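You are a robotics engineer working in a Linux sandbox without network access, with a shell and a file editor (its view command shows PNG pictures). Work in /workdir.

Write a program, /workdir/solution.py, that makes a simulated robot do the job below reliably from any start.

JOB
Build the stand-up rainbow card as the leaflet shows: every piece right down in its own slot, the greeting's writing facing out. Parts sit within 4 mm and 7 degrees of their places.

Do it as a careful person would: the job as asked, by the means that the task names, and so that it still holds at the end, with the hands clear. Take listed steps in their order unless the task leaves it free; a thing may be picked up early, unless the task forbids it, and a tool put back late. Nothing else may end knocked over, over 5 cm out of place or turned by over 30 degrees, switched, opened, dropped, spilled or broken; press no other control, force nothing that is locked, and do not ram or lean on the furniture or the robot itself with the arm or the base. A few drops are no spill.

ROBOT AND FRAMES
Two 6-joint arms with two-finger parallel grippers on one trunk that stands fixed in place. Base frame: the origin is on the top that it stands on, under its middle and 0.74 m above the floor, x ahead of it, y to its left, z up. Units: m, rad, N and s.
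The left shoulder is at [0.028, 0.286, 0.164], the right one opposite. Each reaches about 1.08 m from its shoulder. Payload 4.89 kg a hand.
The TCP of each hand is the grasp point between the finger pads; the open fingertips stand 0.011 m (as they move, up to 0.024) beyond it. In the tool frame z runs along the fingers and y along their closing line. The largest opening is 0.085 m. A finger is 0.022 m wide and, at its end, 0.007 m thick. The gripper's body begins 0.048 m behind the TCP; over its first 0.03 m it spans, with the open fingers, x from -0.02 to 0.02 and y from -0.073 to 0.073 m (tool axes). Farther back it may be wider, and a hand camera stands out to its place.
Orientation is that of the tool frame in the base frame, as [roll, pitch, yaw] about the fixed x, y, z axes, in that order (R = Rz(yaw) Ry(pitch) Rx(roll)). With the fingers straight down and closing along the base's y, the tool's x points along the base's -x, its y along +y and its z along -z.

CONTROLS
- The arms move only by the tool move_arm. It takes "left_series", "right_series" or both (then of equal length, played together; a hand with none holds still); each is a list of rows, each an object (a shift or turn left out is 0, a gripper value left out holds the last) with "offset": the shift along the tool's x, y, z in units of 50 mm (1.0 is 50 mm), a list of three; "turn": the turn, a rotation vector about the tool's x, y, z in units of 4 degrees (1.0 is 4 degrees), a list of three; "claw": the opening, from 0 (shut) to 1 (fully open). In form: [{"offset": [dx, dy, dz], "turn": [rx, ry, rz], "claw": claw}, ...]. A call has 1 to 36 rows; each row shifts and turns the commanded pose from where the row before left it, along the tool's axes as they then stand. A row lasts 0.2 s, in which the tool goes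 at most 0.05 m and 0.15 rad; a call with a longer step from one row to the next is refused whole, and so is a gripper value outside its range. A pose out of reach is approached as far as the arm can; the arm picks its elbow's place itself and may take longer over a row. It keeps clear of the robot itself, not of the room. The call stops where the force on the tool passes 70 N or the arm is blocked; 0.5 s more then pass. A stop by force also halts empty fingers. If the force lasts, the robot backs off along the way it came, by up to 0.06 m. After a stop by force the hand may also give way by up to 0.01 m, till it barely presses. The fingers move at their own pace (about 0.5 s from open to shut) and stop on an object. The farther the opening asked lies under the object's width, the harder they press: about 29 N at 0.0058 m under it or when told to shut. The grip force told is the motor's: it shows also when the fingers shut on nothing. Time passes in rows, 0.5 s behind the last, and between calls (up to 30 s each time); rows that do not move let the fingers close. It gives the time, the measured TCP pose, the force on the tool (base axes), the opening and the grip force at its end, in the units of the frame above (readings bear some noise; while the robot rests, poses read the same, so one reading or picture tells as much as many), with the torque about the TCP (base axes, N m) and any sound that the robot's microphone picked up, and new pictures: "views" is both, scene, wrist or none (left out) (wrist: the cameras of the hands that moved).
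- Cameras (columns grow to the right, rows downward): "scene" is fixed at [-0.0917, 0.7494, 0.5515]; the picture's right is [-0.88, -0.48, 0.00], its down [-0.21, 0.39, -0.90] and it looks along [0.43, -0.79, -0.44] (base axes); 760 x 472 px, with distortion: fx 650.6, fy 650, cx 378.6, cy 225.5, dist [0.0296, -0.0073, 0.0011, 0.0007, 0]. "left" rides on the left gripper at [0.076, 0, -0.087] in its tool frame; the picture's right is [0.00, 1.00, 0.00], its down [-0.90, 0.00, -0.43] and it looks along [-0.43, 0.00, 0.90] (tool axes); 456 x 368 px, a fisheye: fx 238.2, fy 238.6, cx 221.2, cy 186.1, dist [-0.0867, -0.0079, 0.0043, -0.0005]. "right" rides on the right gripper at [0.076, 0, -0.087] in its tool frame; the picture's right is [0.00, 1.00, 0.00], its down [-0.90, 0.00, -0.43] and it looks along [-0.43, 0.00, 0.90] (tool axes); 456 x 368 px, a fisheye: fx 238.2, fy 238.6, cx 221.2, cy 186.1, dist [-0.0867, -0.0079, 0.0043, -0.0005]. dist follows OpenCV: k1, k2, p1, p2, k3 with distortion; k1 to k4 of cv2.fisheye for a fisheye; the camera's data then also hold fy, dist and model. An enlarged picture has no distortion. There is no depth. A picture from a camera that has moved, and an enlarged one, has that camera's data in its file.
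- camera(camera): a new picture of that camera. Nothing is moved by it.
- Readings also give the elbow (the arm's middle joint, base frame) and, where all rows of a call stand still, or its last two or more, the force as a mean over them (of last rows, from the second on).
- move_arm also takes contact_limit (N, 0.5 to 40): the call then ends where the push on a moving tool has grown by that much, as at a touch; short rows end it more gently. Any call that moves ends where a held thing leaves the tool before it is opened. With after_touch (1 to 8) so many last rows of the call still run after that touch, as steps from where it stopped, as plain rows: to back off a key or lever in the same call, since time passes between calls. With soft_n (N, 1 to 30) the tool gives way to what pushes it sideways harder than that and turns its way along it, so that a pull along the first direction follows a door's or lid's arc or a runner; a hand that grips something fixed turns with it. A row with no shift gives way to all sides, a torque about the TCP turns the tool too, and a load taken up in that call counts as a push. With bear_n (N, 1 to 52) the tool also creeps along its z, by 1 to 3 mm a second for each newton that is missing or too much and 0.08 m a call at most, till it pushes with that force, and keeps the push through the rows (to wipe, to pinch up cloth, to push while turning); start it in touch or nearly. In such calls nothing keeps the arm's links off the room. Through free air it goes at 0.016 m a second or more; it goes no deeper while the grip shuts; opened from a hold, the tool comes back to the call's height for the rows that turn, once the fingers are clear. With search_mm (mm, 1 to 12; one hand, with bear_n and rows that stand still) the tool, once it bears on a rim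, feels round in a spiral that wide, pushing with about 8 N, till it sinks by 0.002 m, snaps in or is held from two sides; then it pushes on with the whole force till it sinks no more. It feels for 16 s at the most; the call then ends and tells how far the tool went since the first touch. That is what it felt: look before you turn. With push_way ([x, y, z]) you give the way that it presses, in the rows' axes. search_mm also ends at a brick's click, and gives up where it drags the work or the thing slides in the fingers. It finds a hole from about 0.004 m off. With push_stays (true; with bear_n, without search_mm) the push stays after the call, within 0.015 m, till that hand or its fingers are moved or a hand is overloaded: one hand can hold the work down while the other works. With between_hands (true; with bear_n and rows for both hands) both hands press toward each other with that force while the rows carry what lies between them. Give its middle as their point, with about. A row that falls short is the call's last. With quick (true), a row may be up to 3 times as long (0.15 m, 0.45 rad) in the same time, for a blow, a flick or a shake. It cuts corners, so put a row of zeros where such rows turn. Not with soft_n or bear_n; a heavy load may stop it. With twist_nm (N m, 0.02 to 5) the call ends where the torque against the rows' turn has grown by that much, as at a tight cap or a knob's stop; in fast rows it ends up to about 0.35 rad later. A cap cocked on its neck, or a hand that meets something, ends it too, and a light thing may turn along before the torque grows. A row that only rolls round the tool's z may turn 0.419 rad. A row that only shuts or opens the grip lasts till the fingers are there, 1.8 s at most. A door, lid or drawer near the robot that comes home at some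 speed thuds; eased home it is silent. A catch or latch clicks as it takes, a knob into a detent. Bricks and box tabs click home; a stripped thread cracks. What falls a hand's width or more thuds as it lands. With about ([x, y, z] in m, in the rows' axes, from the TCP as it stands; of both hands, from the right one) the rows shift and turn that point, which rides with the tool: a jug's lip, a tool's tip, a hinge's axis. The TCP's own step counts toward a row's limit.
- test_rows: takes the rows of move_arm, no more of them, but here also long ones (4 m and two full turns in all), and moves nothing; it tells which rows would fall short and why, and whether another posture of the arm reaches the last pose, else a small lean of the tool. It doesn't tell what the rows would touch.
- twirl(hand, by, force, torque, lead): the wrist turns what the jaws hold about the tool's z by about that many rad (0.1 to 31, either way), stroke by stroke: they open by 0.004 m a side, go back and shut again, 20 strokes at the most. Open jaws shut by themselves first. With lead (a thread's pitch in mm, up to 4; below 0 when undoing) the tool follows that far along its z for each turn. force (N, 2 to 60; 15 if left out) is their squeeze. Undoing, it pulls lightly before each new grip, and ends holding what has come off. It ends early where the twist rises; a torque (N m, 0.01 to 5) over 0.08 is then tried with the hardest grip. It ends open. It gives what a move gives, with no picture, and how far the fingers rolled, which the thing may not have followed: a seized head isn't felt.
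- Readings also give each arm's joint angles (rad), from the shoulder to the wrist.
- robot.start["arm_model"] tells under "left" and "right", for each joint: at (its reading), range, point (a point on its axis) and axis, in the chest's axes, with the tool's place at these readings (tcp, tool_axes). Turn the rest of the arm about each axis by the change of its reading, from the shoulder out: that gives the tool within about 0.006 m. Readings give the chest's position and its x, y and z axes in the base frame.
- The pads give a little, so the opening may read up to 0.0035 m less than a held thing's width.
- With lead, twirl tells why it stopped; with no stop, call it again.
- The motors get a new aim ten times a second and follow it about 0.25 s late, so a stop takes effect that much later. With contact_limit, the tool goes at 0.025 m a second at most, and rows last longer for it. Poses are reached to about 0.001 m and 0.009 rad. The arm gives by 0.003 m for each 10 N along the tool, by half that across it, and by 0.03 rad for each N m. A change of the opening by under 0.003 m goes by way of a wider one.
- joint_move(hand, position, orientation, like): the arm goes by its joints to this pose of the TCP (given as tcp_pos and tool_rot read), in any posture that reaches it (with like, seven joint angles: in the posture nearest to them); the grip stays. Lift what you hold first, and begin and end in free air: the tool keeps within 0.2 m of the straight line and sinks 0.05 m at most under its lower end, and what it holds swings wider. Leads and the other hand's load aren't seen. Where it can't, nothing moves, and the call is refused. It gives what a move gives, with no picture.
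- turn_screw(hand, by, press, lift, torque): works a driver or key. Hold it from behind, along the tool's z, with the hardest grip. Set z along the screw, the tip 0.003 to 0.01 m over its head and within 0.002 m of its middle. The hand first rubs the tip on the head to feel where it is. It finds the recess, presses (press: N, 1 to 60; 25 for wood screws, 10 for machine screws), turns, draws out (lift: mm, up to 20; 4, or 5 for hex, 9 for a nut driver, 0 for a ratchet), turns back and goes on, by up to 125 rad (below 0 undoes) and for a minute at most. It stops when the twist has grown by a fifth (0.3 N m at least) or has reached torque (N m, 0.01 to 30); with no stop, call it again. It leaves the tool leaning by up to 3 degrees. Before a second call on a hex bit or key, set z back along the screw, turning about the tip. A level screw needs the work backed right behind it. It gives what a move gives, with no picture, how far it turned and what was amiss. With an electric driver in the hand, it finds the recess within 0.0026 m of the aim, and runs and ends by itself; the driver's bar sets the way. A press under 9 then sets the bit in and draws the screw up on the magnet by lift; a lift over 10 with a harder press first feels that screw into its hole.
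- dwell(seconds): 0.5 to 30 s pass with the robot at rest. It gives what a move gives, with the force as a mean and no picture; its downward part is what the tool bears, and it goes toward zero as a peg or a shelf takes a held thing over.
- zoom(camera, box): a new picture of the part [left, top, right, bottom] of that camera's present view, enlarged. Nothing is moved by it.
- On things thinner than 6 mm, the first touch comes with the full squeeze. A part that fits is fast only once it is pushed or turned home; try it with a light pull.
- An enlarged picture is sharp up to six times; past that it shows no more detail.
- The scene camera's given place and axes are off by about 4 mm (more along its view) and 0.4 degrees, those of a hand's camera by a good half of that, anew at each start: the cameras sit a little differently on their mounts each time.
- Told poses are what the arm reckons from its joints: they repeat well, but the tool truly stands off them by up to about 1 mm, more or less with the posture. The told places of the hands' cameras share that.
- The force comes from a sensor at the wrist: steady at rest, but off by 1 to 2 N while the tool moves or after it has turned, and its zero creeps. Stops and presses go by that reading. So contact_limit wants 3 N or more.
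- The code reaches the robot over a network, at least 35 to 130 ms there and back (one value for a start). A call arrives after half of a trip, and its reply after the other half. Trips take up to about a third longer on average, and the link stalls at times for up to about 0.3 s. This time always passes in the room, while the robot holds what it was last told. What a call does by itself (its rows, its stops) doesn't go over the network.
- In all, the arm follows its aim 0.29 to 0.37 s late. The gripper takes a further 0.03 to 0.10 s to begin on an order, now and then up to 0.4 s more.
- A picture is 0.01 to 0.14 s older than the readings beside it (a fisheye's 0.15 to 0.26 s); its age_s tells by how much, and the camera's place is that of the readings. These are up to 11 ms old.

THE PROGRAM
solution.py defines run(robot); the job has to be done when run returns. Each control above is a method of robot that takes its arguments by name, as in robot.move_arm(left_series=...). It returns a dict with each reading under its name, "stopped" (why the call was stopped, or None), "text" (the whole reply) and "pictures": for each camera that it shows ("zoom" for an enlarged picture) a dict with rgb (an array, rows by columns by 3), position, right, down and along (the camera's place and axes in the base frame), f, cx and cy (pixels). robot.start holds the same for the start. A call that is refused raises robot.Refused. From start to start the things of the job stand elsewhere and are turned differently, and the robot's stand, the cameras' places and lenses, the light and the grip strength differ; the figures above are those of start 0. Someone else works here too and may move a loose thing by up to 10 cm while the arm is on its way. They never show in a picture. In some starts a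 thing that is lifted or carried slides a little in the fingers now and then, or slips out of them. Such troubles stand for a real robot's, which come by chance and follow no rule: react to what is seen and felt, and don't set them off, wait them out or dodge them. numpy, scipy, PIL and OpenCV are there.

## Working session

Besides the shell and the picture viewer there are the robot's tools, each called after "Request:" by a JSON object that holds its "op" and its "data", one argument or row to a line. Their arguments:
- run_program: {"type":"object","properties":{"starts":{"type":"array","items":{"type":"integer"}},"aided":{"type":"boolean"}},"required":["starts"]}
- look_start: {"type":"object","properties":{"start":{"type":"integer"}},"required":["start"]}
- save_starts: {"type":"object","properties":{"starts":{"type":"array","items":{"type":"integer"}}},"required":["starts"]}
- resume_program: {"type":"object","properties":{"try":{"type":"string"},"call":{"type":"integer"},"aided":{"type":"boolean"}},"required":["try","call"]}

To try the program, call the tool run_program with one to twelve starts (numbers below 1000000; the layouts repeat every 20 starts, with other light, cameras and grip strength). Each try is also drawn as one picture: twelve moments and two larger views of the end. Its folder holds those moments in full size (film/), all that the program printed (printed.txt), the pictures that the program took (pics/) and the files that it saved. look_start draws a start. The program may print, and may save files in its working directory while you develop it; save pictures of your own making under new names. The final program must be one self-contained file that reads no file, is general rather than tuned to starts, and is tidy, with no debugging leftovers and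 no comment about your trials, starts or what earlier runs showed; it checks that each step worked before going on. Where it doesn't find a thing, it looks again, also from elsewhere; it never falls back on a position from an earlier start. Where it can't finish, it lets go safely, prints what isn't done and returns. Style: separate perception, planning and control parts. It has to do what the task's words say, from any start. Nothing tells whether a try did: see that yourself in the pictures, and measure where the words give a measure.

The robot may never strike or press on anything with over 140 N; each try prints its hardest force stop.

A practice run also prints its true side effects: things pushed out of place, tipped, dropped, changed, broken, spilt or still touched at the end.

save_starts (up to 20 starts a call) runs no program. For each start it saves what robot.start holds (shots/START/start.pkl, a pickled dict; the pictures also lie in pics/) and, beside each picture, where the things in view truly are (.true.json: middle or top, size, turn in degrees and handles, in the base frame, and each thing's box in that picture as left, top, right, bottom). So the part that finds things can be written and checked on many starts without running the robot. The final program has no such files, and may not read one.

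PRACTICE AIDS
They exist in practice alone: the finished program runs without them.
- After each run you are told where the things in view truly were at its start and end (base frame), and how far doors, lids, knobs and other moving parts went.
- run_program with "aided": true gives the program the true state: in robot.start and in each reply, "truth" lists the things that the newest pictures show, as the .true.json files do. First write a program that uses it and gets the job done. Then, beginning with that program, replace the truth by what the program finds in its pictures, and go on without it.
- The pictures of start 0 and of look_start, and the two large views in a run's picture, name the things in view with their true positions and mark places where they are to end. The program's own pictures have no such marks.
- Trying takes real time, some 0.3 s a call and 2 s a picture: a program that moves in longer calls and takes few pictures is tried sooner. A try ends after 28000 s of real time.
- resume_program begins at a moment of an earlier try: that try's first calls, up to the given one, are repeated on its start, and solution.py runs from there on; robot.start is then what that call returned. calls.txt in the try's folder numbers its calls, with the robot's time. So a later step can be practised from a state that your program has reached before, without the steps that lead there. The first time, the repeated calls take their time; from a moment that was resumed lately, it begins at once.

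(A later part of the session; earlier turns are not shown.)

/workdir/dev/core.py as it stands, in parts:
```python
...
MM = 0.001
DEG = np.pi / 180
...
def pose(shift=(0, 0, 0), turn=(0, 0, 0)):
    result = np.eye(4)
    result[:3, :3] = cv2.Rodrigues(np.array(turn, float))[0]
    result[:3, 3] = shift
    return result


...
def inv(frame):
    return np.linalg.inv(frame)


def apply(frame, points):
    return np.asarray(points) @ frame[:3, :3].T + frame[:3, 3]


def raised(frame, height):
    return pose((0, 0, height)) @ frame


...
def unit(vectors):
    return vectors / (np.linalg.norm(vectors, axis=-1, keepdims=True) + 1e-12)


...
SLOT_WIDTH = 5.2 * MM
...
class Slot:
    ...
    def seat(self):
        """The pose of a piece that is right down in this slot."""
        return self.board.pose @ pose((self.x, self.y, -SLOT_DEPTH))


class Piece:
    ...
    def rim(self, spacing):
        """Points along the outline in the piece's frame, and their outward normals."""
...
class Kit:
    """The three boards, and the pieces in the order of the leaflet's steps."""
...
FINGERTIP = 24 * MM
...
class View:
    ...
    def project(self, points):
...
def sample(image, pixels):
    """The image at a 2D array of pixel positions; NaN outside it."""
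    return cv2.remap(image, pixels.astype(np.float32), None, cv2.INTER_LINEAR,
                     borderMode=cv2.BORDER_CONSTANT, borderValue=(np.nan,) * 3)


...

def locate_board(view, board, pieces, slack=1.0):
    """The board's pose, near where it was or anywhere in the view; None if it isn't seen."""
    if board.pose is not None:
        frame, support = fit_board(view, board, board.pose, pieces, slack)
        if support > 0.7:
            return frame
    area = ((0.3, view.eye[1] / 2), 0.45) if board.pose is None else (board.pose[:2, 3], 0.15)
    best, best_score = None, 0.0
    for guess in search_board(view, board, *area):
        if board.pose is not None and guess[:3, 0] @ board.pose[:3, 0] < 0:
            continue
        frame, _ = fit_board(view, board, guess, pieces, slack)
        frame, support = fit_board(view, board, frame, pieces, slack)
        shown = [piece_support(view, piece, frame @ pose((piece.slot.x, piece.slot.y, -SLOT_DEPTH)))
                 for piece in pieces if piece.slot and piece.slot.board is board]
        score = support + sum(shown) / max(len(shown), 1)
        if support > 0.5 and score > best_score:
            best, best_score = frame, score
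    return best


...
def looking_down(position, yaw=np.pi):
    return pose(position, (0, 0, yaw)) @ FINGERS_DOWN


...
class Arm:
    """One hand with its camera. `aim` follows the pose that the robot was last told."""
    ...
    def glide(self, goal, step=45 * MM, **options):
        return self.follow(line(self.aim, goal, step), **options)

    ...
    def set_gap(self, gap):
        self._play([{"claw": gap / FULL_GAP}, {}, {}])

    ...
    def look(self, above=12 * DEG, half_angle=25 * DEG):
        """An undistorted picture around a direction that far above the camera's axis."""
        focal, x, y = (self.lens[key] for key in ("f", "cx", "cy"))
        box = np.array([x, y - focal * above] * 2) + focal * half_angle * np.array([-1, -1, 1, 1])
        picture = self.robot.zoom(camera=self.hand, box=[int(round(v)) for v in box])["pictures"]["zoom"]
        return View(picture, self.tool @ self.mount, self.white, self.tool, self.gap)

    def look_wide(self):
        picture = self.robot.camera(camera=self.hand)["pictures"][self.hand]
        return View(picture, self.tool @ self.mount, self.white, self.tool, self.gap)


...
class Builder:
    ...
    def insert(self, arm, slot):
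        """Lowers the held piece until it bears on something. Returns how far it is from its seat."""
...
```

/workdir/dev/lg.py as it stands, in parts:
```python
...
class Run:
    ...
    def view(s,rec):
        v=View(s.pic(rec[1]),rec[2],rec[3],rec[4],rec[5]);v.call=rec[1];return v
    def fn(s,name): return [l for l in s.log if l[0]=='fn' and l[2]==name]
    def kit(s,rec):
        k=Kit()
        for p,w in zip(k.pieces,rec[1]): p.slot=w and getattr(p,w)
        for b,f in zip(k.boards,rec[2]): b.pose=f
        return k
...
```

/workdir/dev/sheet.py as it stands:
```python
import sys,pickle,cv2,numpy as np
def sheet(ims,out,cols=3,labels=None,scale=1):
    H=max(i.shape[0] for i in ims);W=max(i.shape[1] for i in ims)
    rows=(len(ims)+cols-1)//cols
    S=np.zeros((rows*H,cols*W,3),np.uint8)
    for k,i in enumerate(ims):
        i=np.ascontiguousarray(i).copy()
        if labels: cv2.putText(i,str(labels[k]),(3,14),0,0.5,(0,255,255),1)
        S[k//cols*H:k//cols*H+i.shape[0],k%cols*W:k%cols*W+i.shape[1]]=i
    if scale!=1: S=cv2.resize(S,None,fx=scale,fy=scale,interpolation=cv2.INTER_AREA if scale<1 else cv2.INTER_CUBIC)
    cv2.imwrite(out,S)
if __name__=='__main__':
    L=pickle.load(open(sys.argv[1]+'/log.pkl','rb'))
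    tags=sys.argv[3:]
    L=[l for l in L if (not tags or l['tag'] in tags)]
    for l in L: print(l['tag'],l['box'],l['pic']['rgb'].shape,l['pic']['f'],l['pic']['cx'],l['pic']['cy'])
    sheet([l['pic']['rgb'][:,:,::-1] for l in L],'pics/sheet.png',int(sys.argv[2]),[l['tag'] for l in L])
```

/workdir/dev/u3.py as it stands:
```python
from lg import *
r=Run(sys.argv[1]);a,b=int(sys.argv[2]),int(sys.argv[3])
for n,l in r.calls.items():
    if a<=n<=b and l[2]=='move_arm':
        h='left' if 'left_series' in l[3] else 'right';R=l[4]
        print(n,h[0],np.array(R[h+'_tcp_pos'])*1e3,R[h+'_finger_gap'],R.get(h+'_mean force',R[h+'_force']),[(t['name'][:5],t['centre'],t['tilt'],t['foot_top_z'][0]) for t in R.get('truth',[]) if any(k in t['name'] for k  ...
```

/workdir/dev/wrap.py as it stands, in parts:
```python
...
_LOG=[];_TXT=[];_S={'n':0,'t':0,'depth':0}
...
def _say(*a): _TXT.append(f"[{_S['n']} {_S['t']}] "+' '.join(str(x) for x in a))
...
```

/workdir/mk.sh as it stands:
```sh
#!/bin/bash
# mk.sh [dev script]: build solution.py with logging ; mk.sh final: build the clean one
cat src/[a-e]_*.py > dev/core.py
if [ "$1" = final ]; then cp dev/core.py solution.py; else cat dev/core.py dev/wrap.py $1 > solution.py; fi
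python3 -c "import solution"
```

```bash
cd /workdir; python3 dev/u3.py 12 0 259 red sky wide; cut -c60-120 runs/012*/trace.txt
```

```text
1 l [409.9 351.3 166.3] 0.0091 [3.02, 1.37, 0.66] [('red r', [0.414, 0.35, 0.064], 0, 0.004), ('sky p', [0.447, 0.347, 0.09], 1, 0.004), ('wide ', [0.347, 0.357, 0.01], 0, 0.0)]
2 l [409.9 350.8 135.8] 0.0091 [0.1, 0.31, -0.25] [('red r', [0.414, 0.35, 0.064], 0, 0.004), ('sky p', [0.448, 0.346, 0.09], 0, 0.004), ('wide ', [0.347, 0.357, 0.01], 0, 0.0)]
3 l [409.2 351.2 135.7] 0.0044 [-1.26, 0.34, 0.08] [('red r', [0.414, 0.35, 0.064], 1, 0.004), ('sky p', [0.448, 0.346, 0.09], 0, 0.004), ('wide ', [0.347, 0.357, 0.01], 0, 0.0)]
4 l [409.9 351.1 140.5] 0.0039 [-1.17, 0.25, -4.11] [('red r', [0.417, 0.35, 0.069], 4, 0.009), ('sky p', [0.451, 0.346, 0.094], 2, 0.008), ('wide ', [0.353, 0.356, 0.012], 1, 0.0)]
5 l [410.1 351.5 148.3] 0.0031 [-0.34, -0.25, -3.49] [('red r', [0.419, 0.35, 0.076], 6, 0.017), ('sky p', [0.452, 0.346, 0.103], 4, 0.017), ('wide ', [0.357, 0.356, 0.017], 3, 0.0)]
6 l [410.7 351.3 147.9] 0.0036 [-0.47, -0.27, -3.49] [('red r', [0.42, 0.35, 0.076], 6, 0.016), ('sky p', [0.453, 0.346, 0.102], 5, 0.017), ('wide ', [0.358, 0.356, 0.016], 3, 0.0)]
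7 l [412.8 350.8 151.9] 0.0029 [1.12, 0.75, -3.35] [('red r', [0.417, 0.349, 0.079], 3, 0.018), ('sky p', [0.452, 0.341, 0.096], 3, 0.004), ('wide ', [0.353, 0.355, 0.015], 3, 0.0)]
8 l [413.7 350.3 156.9] 0.0029 [-0.5, -0.03, -0.25] [('red r', [0.414, 0.35, 0.084], 0, 0.024), ('sky p', [0.452, 0.347, 0.09], 1, 0.004), ('wide ', [0.351, 0.355, 0.01], 0, 0.0)]
9 l [413.6 350.4 162. ] 0.0029 [0.13, 0.14, -0.07] [('red r', [0.414, 0.35, 0.089], 0, 0.029), ('sky p', [0.452, 0.347, 0.09], 1, 0.004), ('wide ', [0.351, 0.355, 0.01], 0, 0.0)]
10 l [414.4 351.1 336.3] 0.0029 [-0.46, -0.02, 0.89] [('red r', [0.415, 0.351, 0.263], 0, 0.204), ('sky p', [0.452, 0.347, 0.09], 1, 0.004), ('wide ', [0.351, 0.355, 0.01], 0, 0.0)]
11 l [424.5 445.2 336.3] 0.0029 [1.6, 0.9, 0.5] [('red r', [0.425, 0.445, 0.263], 0, 0.203), ('sky p', [0.452, 0.347, 0.09], 1, 0.004), ('wide ', [0.351, 0.355, 0.01], 0, 0.0)]
12 l [413.7 350.2 336.7] 0.0029 [0.28, 0.14, 0.13] [('red r', [0.414, 0.349, 0.263], 0, 0.204), ('sky p', [0.452, 0.347, 0.09], 1, 0.004), ('wide ', [0.351, 0.355, 0.01], 0, 0.0)]
.66] gap 0.0091 0.1 
-0.25] gap 0.0091 0.0 
0.08] gap 0.0044 36.5 
, -4.11] gap 0.0039 36.0 
5, -3.49] gap 0.0031 35.0 
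 -3.49] gap 0.0036 35.1 
, -3.35] gap 0.0029 35.1 
, -0.25] gap 0.0029 35.5 
 -0.07] gap 0.0029 35.4 
, 0.89] gap 0.0029 34.7 
.5] gap 0.0029 35.4  left hand out of reach, approached as fa
0.13] gap 0.0029 35.3 
```

```bash
cd /workdir && cat > dev/d2.py <<'E'

def _dev(robot):
    robot.start['pictures']={'left':dict(f=238,cx=228,cy=184)}
    a=Arm(robot,'left');k=Kit();p=k.pieces[8]
    k.boards[1].pose=pose((.3463,.3578,.0186),(0,0,-1.675));seat=p.home.seat()
    side,lean=-1,-40*DEG
    up=np.array([side*np.sin(lean),0,np.cos(lean)])
    on=looking_down(np.array([.084,0,.042])+FINGERTIP*up,np.pi)@pose(turn=(0,-lean,0))
    def at(lift,y=0,rot=0): return seat@pose((0,y*MM,lift*MM),(0,rot*DEG,0))@on
    a.glide(raised(a.aim,.08),gap=.012)
    a.glide(at(170))
    a.glide(at(60),rest=3);a.look()
    a.glide(at(0),step=4*MM,limit=4)
    a.set_gap(0);a.look();a.look_wide()
    for l in(6,12,25): a.glide(at(l),step=3*MM,limit=15)
    a.look()
    a.glide(at(25,-15,-3),step=5*MM,limit=15)
    for l in(21,19,18,17,16,15): a.glide(at(l,-15,-3),step=3*MM);_say(_LOG[-1][4]['left_ft_torque'])
    a.glide(at(40),step=5*MM,limit=15);a.look()
    robot.camera(camera='scene')
E
./mk.sh dev/d2.py
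```

```text
(no output)
```

Request:
{"op": "resume_program", "data": {
  "try": "010_start6",
  "call": 251,
  "aided": true
}}

```text
start 6: the program ran to its end; ended at 444 s after 22 calls; force stops 0; side effects: rb red is still touched; picture: runs/013_start6/film.png
truly, at the start (base frame, m): slotted card base middle [0.303, 0.061, 0.01], turned -34.0 degrees; greeting banner middle [0.256, -0.185, 0.024], turned -93.0 degrees; paper cloud middle [0.31, -0.141, 0.03], turned -93.0 degrees; paper cloud middle [0.305, -0.235, 0.03], turned -93.0 degrees; purple rainbow arch middle [0.245, 0.367, 0.034], turned -96.0 degrees; blue rainbow arch middle [0.279, 0.364, 0.04], turned -96.0 degrees; green rainbow arch middle [0.313, 0.36, 0.046], turned -96.0 degrees; yellow rainbow arch middle [0.347, 0.357, 0.052], turned -96.0 degrees; orange rainbow arch middle [0.38, 0.353, 0.058], turned -96.0 degrees; red rainbow arch middle [0.414, 0.35, 0.064], turned -96.0 degrees; pink paper balloon middle [0.366, -0.148, 0.071], turned -93.0 degrees; teal paper balloon middle [0.361, -0.232, 0.083], turned -93.0 degrees; purple paper balloon middle [0.421, -0.232, 0.086], turned -93.0 degrees; paper sun middle [0.425, -0.153, 0.083], turned -93.0 degrees; sky panel middle [0.447, 0.347, 0.09], turned -96.0 degrees; rainbow card leaflet middle [0.601, 0.049, 0.133], turned -93.0 degrees
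truly, at the end (base frame, m): slotted card base middle [0.302, 0.061, 0.01], turned -34.0 degrees; greeting banner middle [0.267, 0.009, 0.024], turned -33.0 degrees; paper cloud middle [0.217, 0.059, 0.03], turned -33.0 degrees; paper cloud middle [0.332, -0.018, 0.03], turned -33.0 degrees; purple rainbow arch middle [0.282, 0.032, 0.034], turned -33.0 degrees; blue rainbow arch middle [0.29, 0.043, 0.04], turned -34.0 degrees; green rainbow arch middle [0.298, 0.054, 0.046], turned -34.0 degrees; yellow rainbow arch middle [0.304, 0.065, 0.052], turned -34.0 degrees; orange rainbow arch middle [0.311, 0.076, 0.058], turned -34.0 degrees; red rainbow arch middle [0.413, 0.35, 0.105], turned -96.0 degrees; pink paper balloon middle [0.367, -0.148, 0.071], turned -93.0 degrees; teal paper balloon middle [0.361, -0.232, 0.083], turned -93.0 degrees; purple paper balloon middle [0.421, -0.233, 0.086], turned -93.0 degrees; paper sun middle [0.425, -0.153, 0.083], turned -93.0 degrees; sky panel middle [0.446, 0.346, 0.09], turned -96.0 degrees; wide drying rack middle [0.346, 0.357, 0.01], turned -96.0 degrees
```

```bash
cd /workdir; python3 dev/u3.py 13 0 259 red wide; grep -v move runs/013*/trace.txt; python3 - <<'E'
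import sys,glob,cv2;sys.path.insert(0,'dev')
from sheet import sheet
sheet([cv2.imread(f)[:456,:456] for f in sorted(glob.glob('runs/013*/pics/*.png'))[-6:]],'pics/sheet.png',3)
E
```

```text
1 l [410.7 351.  246.2] 0.012 [2.68, 1.48, 0.86] [('red r', [0.414, 0.35, 0.064], 0, 0.004), ('wide ', [0.347, 0.357, 0.01], 0, 0.0)]
2 l [404.1 252.3 234.9] 0.012 [1.63, 2.62, 0.72] [('red r', [0.414, 0.35, 0.064], 0, 0.004), ('wide ', [0.347, 0.357, 0.01], 0, 0.0)]
3 l [403.4 252.3 124.5] 0.012 [2.39, 2.34, 0.27] [('red r', [0.414, 0.35, 0.064], 0, 0.004), ('wide ', [0.347, 0.357, 0.01], 0, 0.0)]
5 l [403.3 252.   64.2] 0.012 [0.19, 0.17, 0.15] [('red r', [0.414, 0.35, 0.064], 0, 0.004), ('wide ', [0.347, 0.357, 0.01], 0, 0.0)]
6 l [403.6 251.9  64.2] 0.0029 [1.05, 0.05, 0.26] [('red r', [0.414, 0.35, 0.064], 0, 0.004), ('wide ', [0.346, 0.357, 0.01], 0, 0.0)]
9 l [403.7 252.2  70.2] 0.0029 [0.26, 0.06, -0.45] [('red r', [0.414, 0.35, 0.069], 0, 0.01), ('wide ', [0.346, 0.357, 0.01], 0, 0.0)]
10 l [403.7 251.9  76.2] 0.0029 [-0.1, -0.22, -0.19] [('red r', [0.414, 0.35, 0.075], 0, 0.016), ('wide ', [0.346, 0.357, 0.01], 0, 0.0)]
11 l [403.5 252.   88.8] 0.0029 [0.02, 0.12, 0.06] [('red r', [0.414, 0.35, 0.088], 0, 0.028), ('wide ', [0.346, 0.357, 0.01], 0, 0.0)]
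13 l [388.8 257.1  94. ] 0.0029 [0.16, -0.01, 0.3] [('red r', [0.399, 0.355, 0.088], 3, 0.024), ('wide ', [0.346, 0.357, 0.01], 0, 0.0)]
14 l [388.8 257.   90.8] 0.0029 [0.14, -0.22, 0.24] [('red r', [0.399, 0.355, 0.085], 3, 0.021), ('wide ', [0.346, 0.357, 0.01], 0, 0.0)]
15 l [388.9 257.2  88.7] 0.0029 [-0.08, -0.09, 0.36] [('red r', [0.399, 0.355, 0.083], 3, 0.019), ('wide ', [0.346, 0.357, 0.01], 0, 0.0)]
16 l [388.9 257.2  88.2] 0.0029 [-0.19, -0.02, 1.39] [('red r', [0.399, 0.355, 0.083], 3, 0.019), ('wide ', [0.346, 0.357, 0.01], 0, 0.0)]
17 l [389.  256.9  87.3] 0.0029 [-0.05, -0.64, 2.51] [('red r', [0.399, 0.355, 0.082], 2, 0.019), ('wide ', [0.346, 0.357, 0.01], 0, 0.0)]
18 l [389. 257.  86.] 0.0029 [-0.28, -0.78, 3.3] [('red r', [0.399, 0.355, 0.082], 2, 0.019), ('wide ', [0.346, 0.357, 0.01], 0, 0.0)]
19 l [388.9 256.9  84.7] 0.0029 [-0.11, -0.92, 3.23] [('red r', [0.399, 0.355, 0.081], 2, 0.019), ('wide ', [0.346, 0.357, 0.01], 0, 0.0)]
20 l [403.3 252.4 104.5] 0.0029 [-0.29, 0.02, -0.07] [('red r', [0.413, 0.35, 0.105], 1, 0.044), ('wide ', [0.346, 0.357, 0.01], 0, 0.0)]
[14 435.5] [0.02, 0.0, 0.03]
[15 436.8] [-0.02, -0.03, 0.02]
[16 438.1] [0.18, -0.04, 0.01]
[17 439.4] [0.35, -0.03, 0.02]
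[18 440.6] [0.46, -0.09, 0.01]
[19 441.9] [0.48, -0.04, 0.04]
[22 444.2] real 46
```

View /workdir/pics/sheet.png

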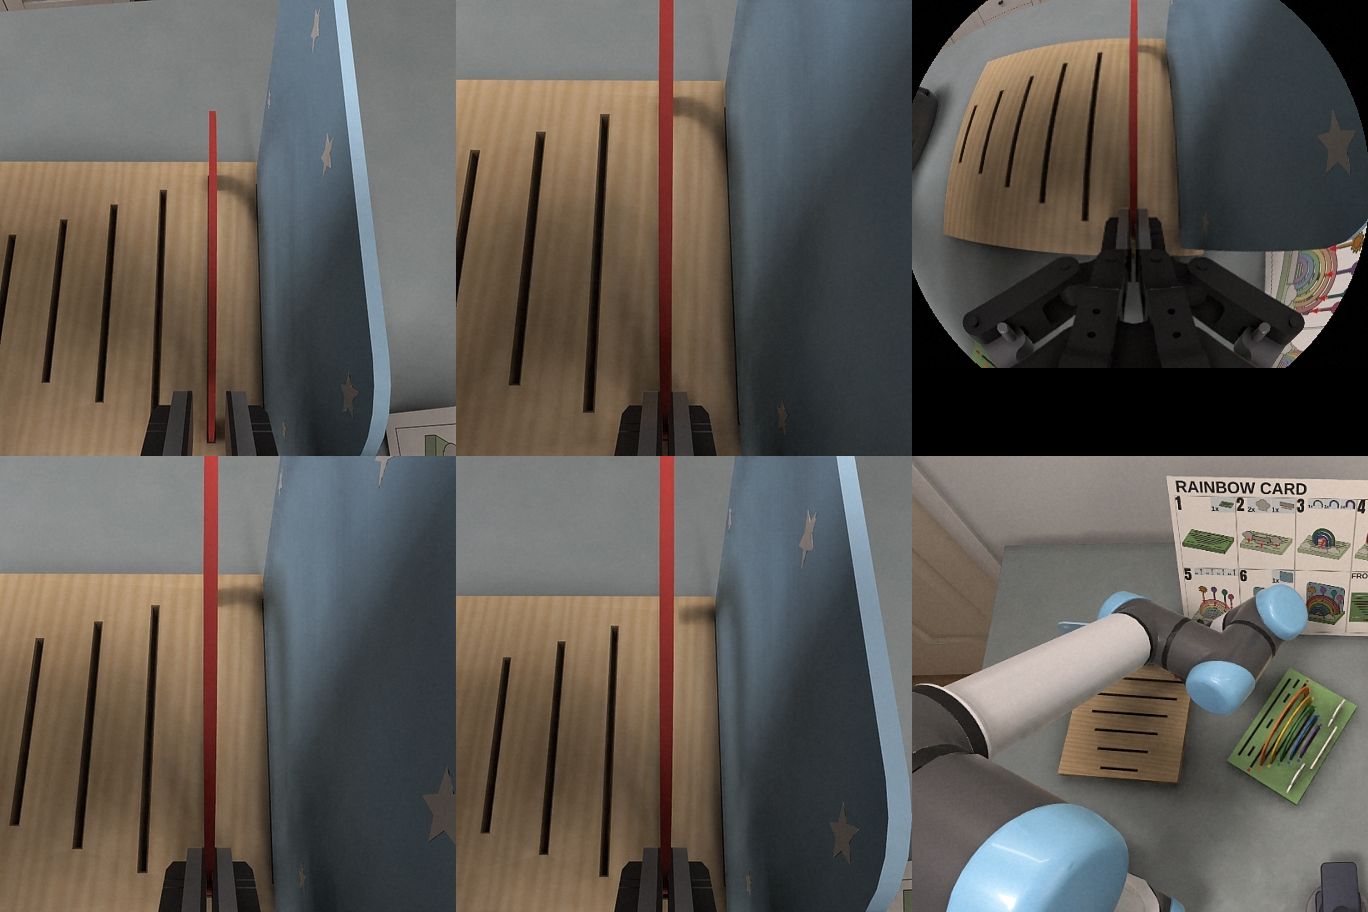

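```bash
cd /workdir && cat > dev/u5.py <<'E'
from lg import *
r=Run(sys.argv[1])
def edge(v,F,b,mid,n,half,z=0):
    t=np.array([-n[1],n[0],0]);s=np.linspace(-half,half,15);d=np.arange(-2.5,2.51,.05)*MM
    P=np.array(mid)+[0,0,z]+s[:,None,None]*t+d[None,:,None]*np.array(n)
    p=np.nanmean(sample(v.rgb@b.tint,v.project(apply(F,P))),axis=0);g=np.abs(ndimage.gaussian_filter1d(p,6,order=1))
    return d[np.nan_to_num(g).argmax()]/MM
for l in r.fn('locate_board'):
    if l[1] in map(int,sys.argv[2:]):
        v=r.view(l[3][0]);k=r.kit(l[3][2]);b=[b for b in k.boards if b.name==l[3][1][1]][0];F=l[5]
        print(l[1],b.name,'eye',apply(inv(F),v.eye)*1e3)
        for x,y,L,W in [(0,0,*b.size)]+[(s.x,s.y,s.length,SLOT_WIDTH) for s in b.slots]:
            xs=[(x+s*L/2)/MM+edge(v,F,b,(x+s*L/2,y,0),(1,0,0),W*.3) for s in(-1,1)]
            ys=[(y+s*W/2)/MM+edge(v,F,b,(x,y+s*W/2,0),(0,1,0),L*.4) for s in(-1,1)]
            print('  ',np.array([x,y,L])*1e3,'x',np.array(xs),'c %.2f L %.2f'%(np.mean(xs),xs[1]-xs[0]),'y',np.array(ys),'c %.2f W %.2f'%(np.mean(ys),ys[1]-ys[0]))
E
python3 dev/u5.py 10 62 102 204 250 2>/dev/null
```

```text
62 narrow rack eye [-24.06 -31.74 310.49]
   [  0.   0. 170.] x [-84.9  85. ] c 0.05 L 169.90 y [-117.45  117.5 ] c 0.02 W 234.95
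   [  0.  -84.   62.8] x [-30.9   31.35] c 0.22 L 62.25 y [-87.15 -82.65] c -84.90 W 4.50
   [-47.  -32.   36.8] x [-67.15 -28.5 ] c -47.83 L 38.65 y [-35.75 -29.8 ] c -32.78 W 5.95
   [ 47.  -32.   36.8] x [28.85 65.5 ] c 47.17 L 36.65 y [-35.9  -29.95] c -32.93 W 5.95
   [-40.   85.   20.8] x [-49.05 -30.8 ] c -39.93 L 18.25 y [82.95 86.15] c 84.55 W 3.20
   [40.  85.  20.8] x [30.05 50.1 ] c 40.07 L 20.05 y [81.7 86.7] c 84.20 W 5.00
   [42.  25.  20.8] x [32.1  51.95] c 42.02 L 19.85 y [21.75 26.65] c 24.20 W 4.90
   [-42.   25.   20.8] x [-52.35 -31.55] c -41.95 L 20.80 y [21.35 26.  ] c 23.67 W 4.65
102 narrow rack eye [-67.05 -34.08 244.92]
   [  0.   0. 170.] x [-87.5  85. ] c -1.25 L 172.50 y [-117.45  117.5 ] c 0.02 W 234.95
   [  0.  -84.   62.8] x [-31.2   31.25] c 0.02 L 62.45 y [-87.5 -82.6] c -85.05 W 4.90
   [-47.  -32.   36.8] x [-67.9  -28.75] c -48.33 L 39.15 y [-35.35 -30.45] c -32.90 W 4.90
   [ 47.  -32.   36.8] x [26.5 65.5] c 46.00 L 39.00 y [-35.65 -29.85] c -32.75 W 5.80
   [-40.   85.   20.8] x [-52.9 -32.1] c -42.50 L 20.80 y [79.9 85.1] c 82.50 W 5.20
   [40.  85.  20.8] x [30.15 50.45] c 40.30 L 20.30 y [81.7  86.75] c 84.22 W 5.05
   [42.  25.  20.8] x [32.15 52.55] c 42.35 L 20.40 y [21.75 26.6 ] c 24.17 W 4.85
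   [-42.   25.   20.8] x [-54.9 -31.6] c -43.25 L 23.30 y [21.3 25.1] c 23.20 W 3.80
204 wide rack eye [-119.6    -0.49  268.78]
   [  0.   0. 210.] x [-105.95  104.95] c -0.50 L 210.90 y [-117.55  115.5 ] c -1.03 W 233.05
   [   0.  -102.    66.8] x [-33.3  32.8] c -0.25 L 66.10 y [-104.3 -100. ] c -102.15 W 4.30
   [  0.  -68.   90.8] x [-45.2   44.95] c -0.13 L 90.15 y [-70.15 -65.95] c -68.05 W 4.20
   [  0.  -34.  114.8] x [-57.35  56.8 ] c -0.28 L 114.15 y [-36.05 -31.7 ] c -33.88 W 4.35
   [  0.    0.  138.8] x [-70.    71.35] c 0.67 L 141.35 y [-1.45  2.55] c 0.55 W 4.00
   [  0.   34.  162.8] x [-80.4  79.5] c -0.45 L 159.90 y [32.35 36.15] c 34.25 W 3.80
   [  0.   68.  186.8] x [-92.15  92.7 ] c 0.27 L 184.85 y [66.15 70.75] c 68.45 W 4.60
   [  0.  102.  172.8] x [-86.75  86.95] c 0.10 L 173.70 y [ 99.6 102.6] c 101.10 W 3.00
250 wide rack eye [-75.78  42.08 286.4 ]
   [  0.   0. 210.] x [-105.    105.05] c 0.02 L 210.05 y [-120.   118.4] c -0.80 W 238.40
   [   0.  -102.    66.8] x [-35.9  30.9] c -2.50 L 66.80 y [-107.1 -101.9] c -104.50 W 5.20
   [  0.  -68.   90.8] x [-47.9  42.9] c -2.50 L 90.80 y [-73.1 -67.9] c -70.50 W 5.20
   [  0.  -34.  114.8] x [-56.65  57.05] c 0.20 L 113.70 y [-36.05 -31.75] c -33.90 W 4.30
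   [  0.    0.  138.8] x [-68.5  69.1] c 0.30 L 137.60 y [-2.05  2.4 ] c 0.17 W 4.45
   [  0.   34.  162.8] x [-80.8  81.1] c 0.15 L 161.90 y [32.05 36.5 ] c 34.27 W 4.45
   [  0.   68.  186.8] x [-92.    92.45] c 0.22 L 184.45 y [65.8  70.35] c 68.07 W 4.55
   [  0.  102.  172.8] x [-85.7  87. ] c 0.65 L 172.70 y [100.05 104.15] c 102.10 W 4.10
```

```bash
cd /workdir && cat > dev/u6.py <<'E'
from lg import *
r=Run(10);K=Kit()
def on_piece(piece,hub,side,lean):
    lean*=DEG;up = np.array([side * np.sin(lean), 0, np.cos(lean)])
    return looking_down(np.insert(hub, 1, 0) + (piece.reach + FINGERTIP) * up, 0 if side > 0 else np.pi) @ pose(turn=(0, -lean, 0))
L={l[1]:l for l in r.fn('locate_board')}
ims=[];lab=[]
for n,i,side,lean in((48,0,1,0),(51,0,1,0),(69,1,1,-25),(72,1,1,-25),(132,3,1,0),(135,3,1,0),(157,4,1,0),(160,4,1,0),(187,5,1,15),(190,5,1,15),(211,6,-1,15),(214,6,-1,15),(235,7,-1,0),(238,7,-1,0),(257,8,-1,0),(260,8,-1,0)):
    p=K.pieces[i];v=r.view(L[n][3][0]);F=v.tool@inv(on_piece(p,p.hubs[0],side,lean))
    P,N=p.rim(.0003);eye=apply(inv(F),v.eye);s=(np.sum(unit(eye-P)*N,1)>.1)&(N[:,2]>=0);P=P[s]
    im=sample(v.rgb,v.project(apply(F,P[:,None]+np.arange(-40,41)[:,None]*np.array([0,1e-4,0]))))
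    im=np.nan_to_num(im).astype(np.uint8)[:,:,::-1].copy();im[::6,[25,55]]=(255,255,0);ims.append(im);lab.append(n)
sheet(ims,'pics/sheet.png',16,lab)
E
python3 dev/u6.py
```

```text
(no output)
```

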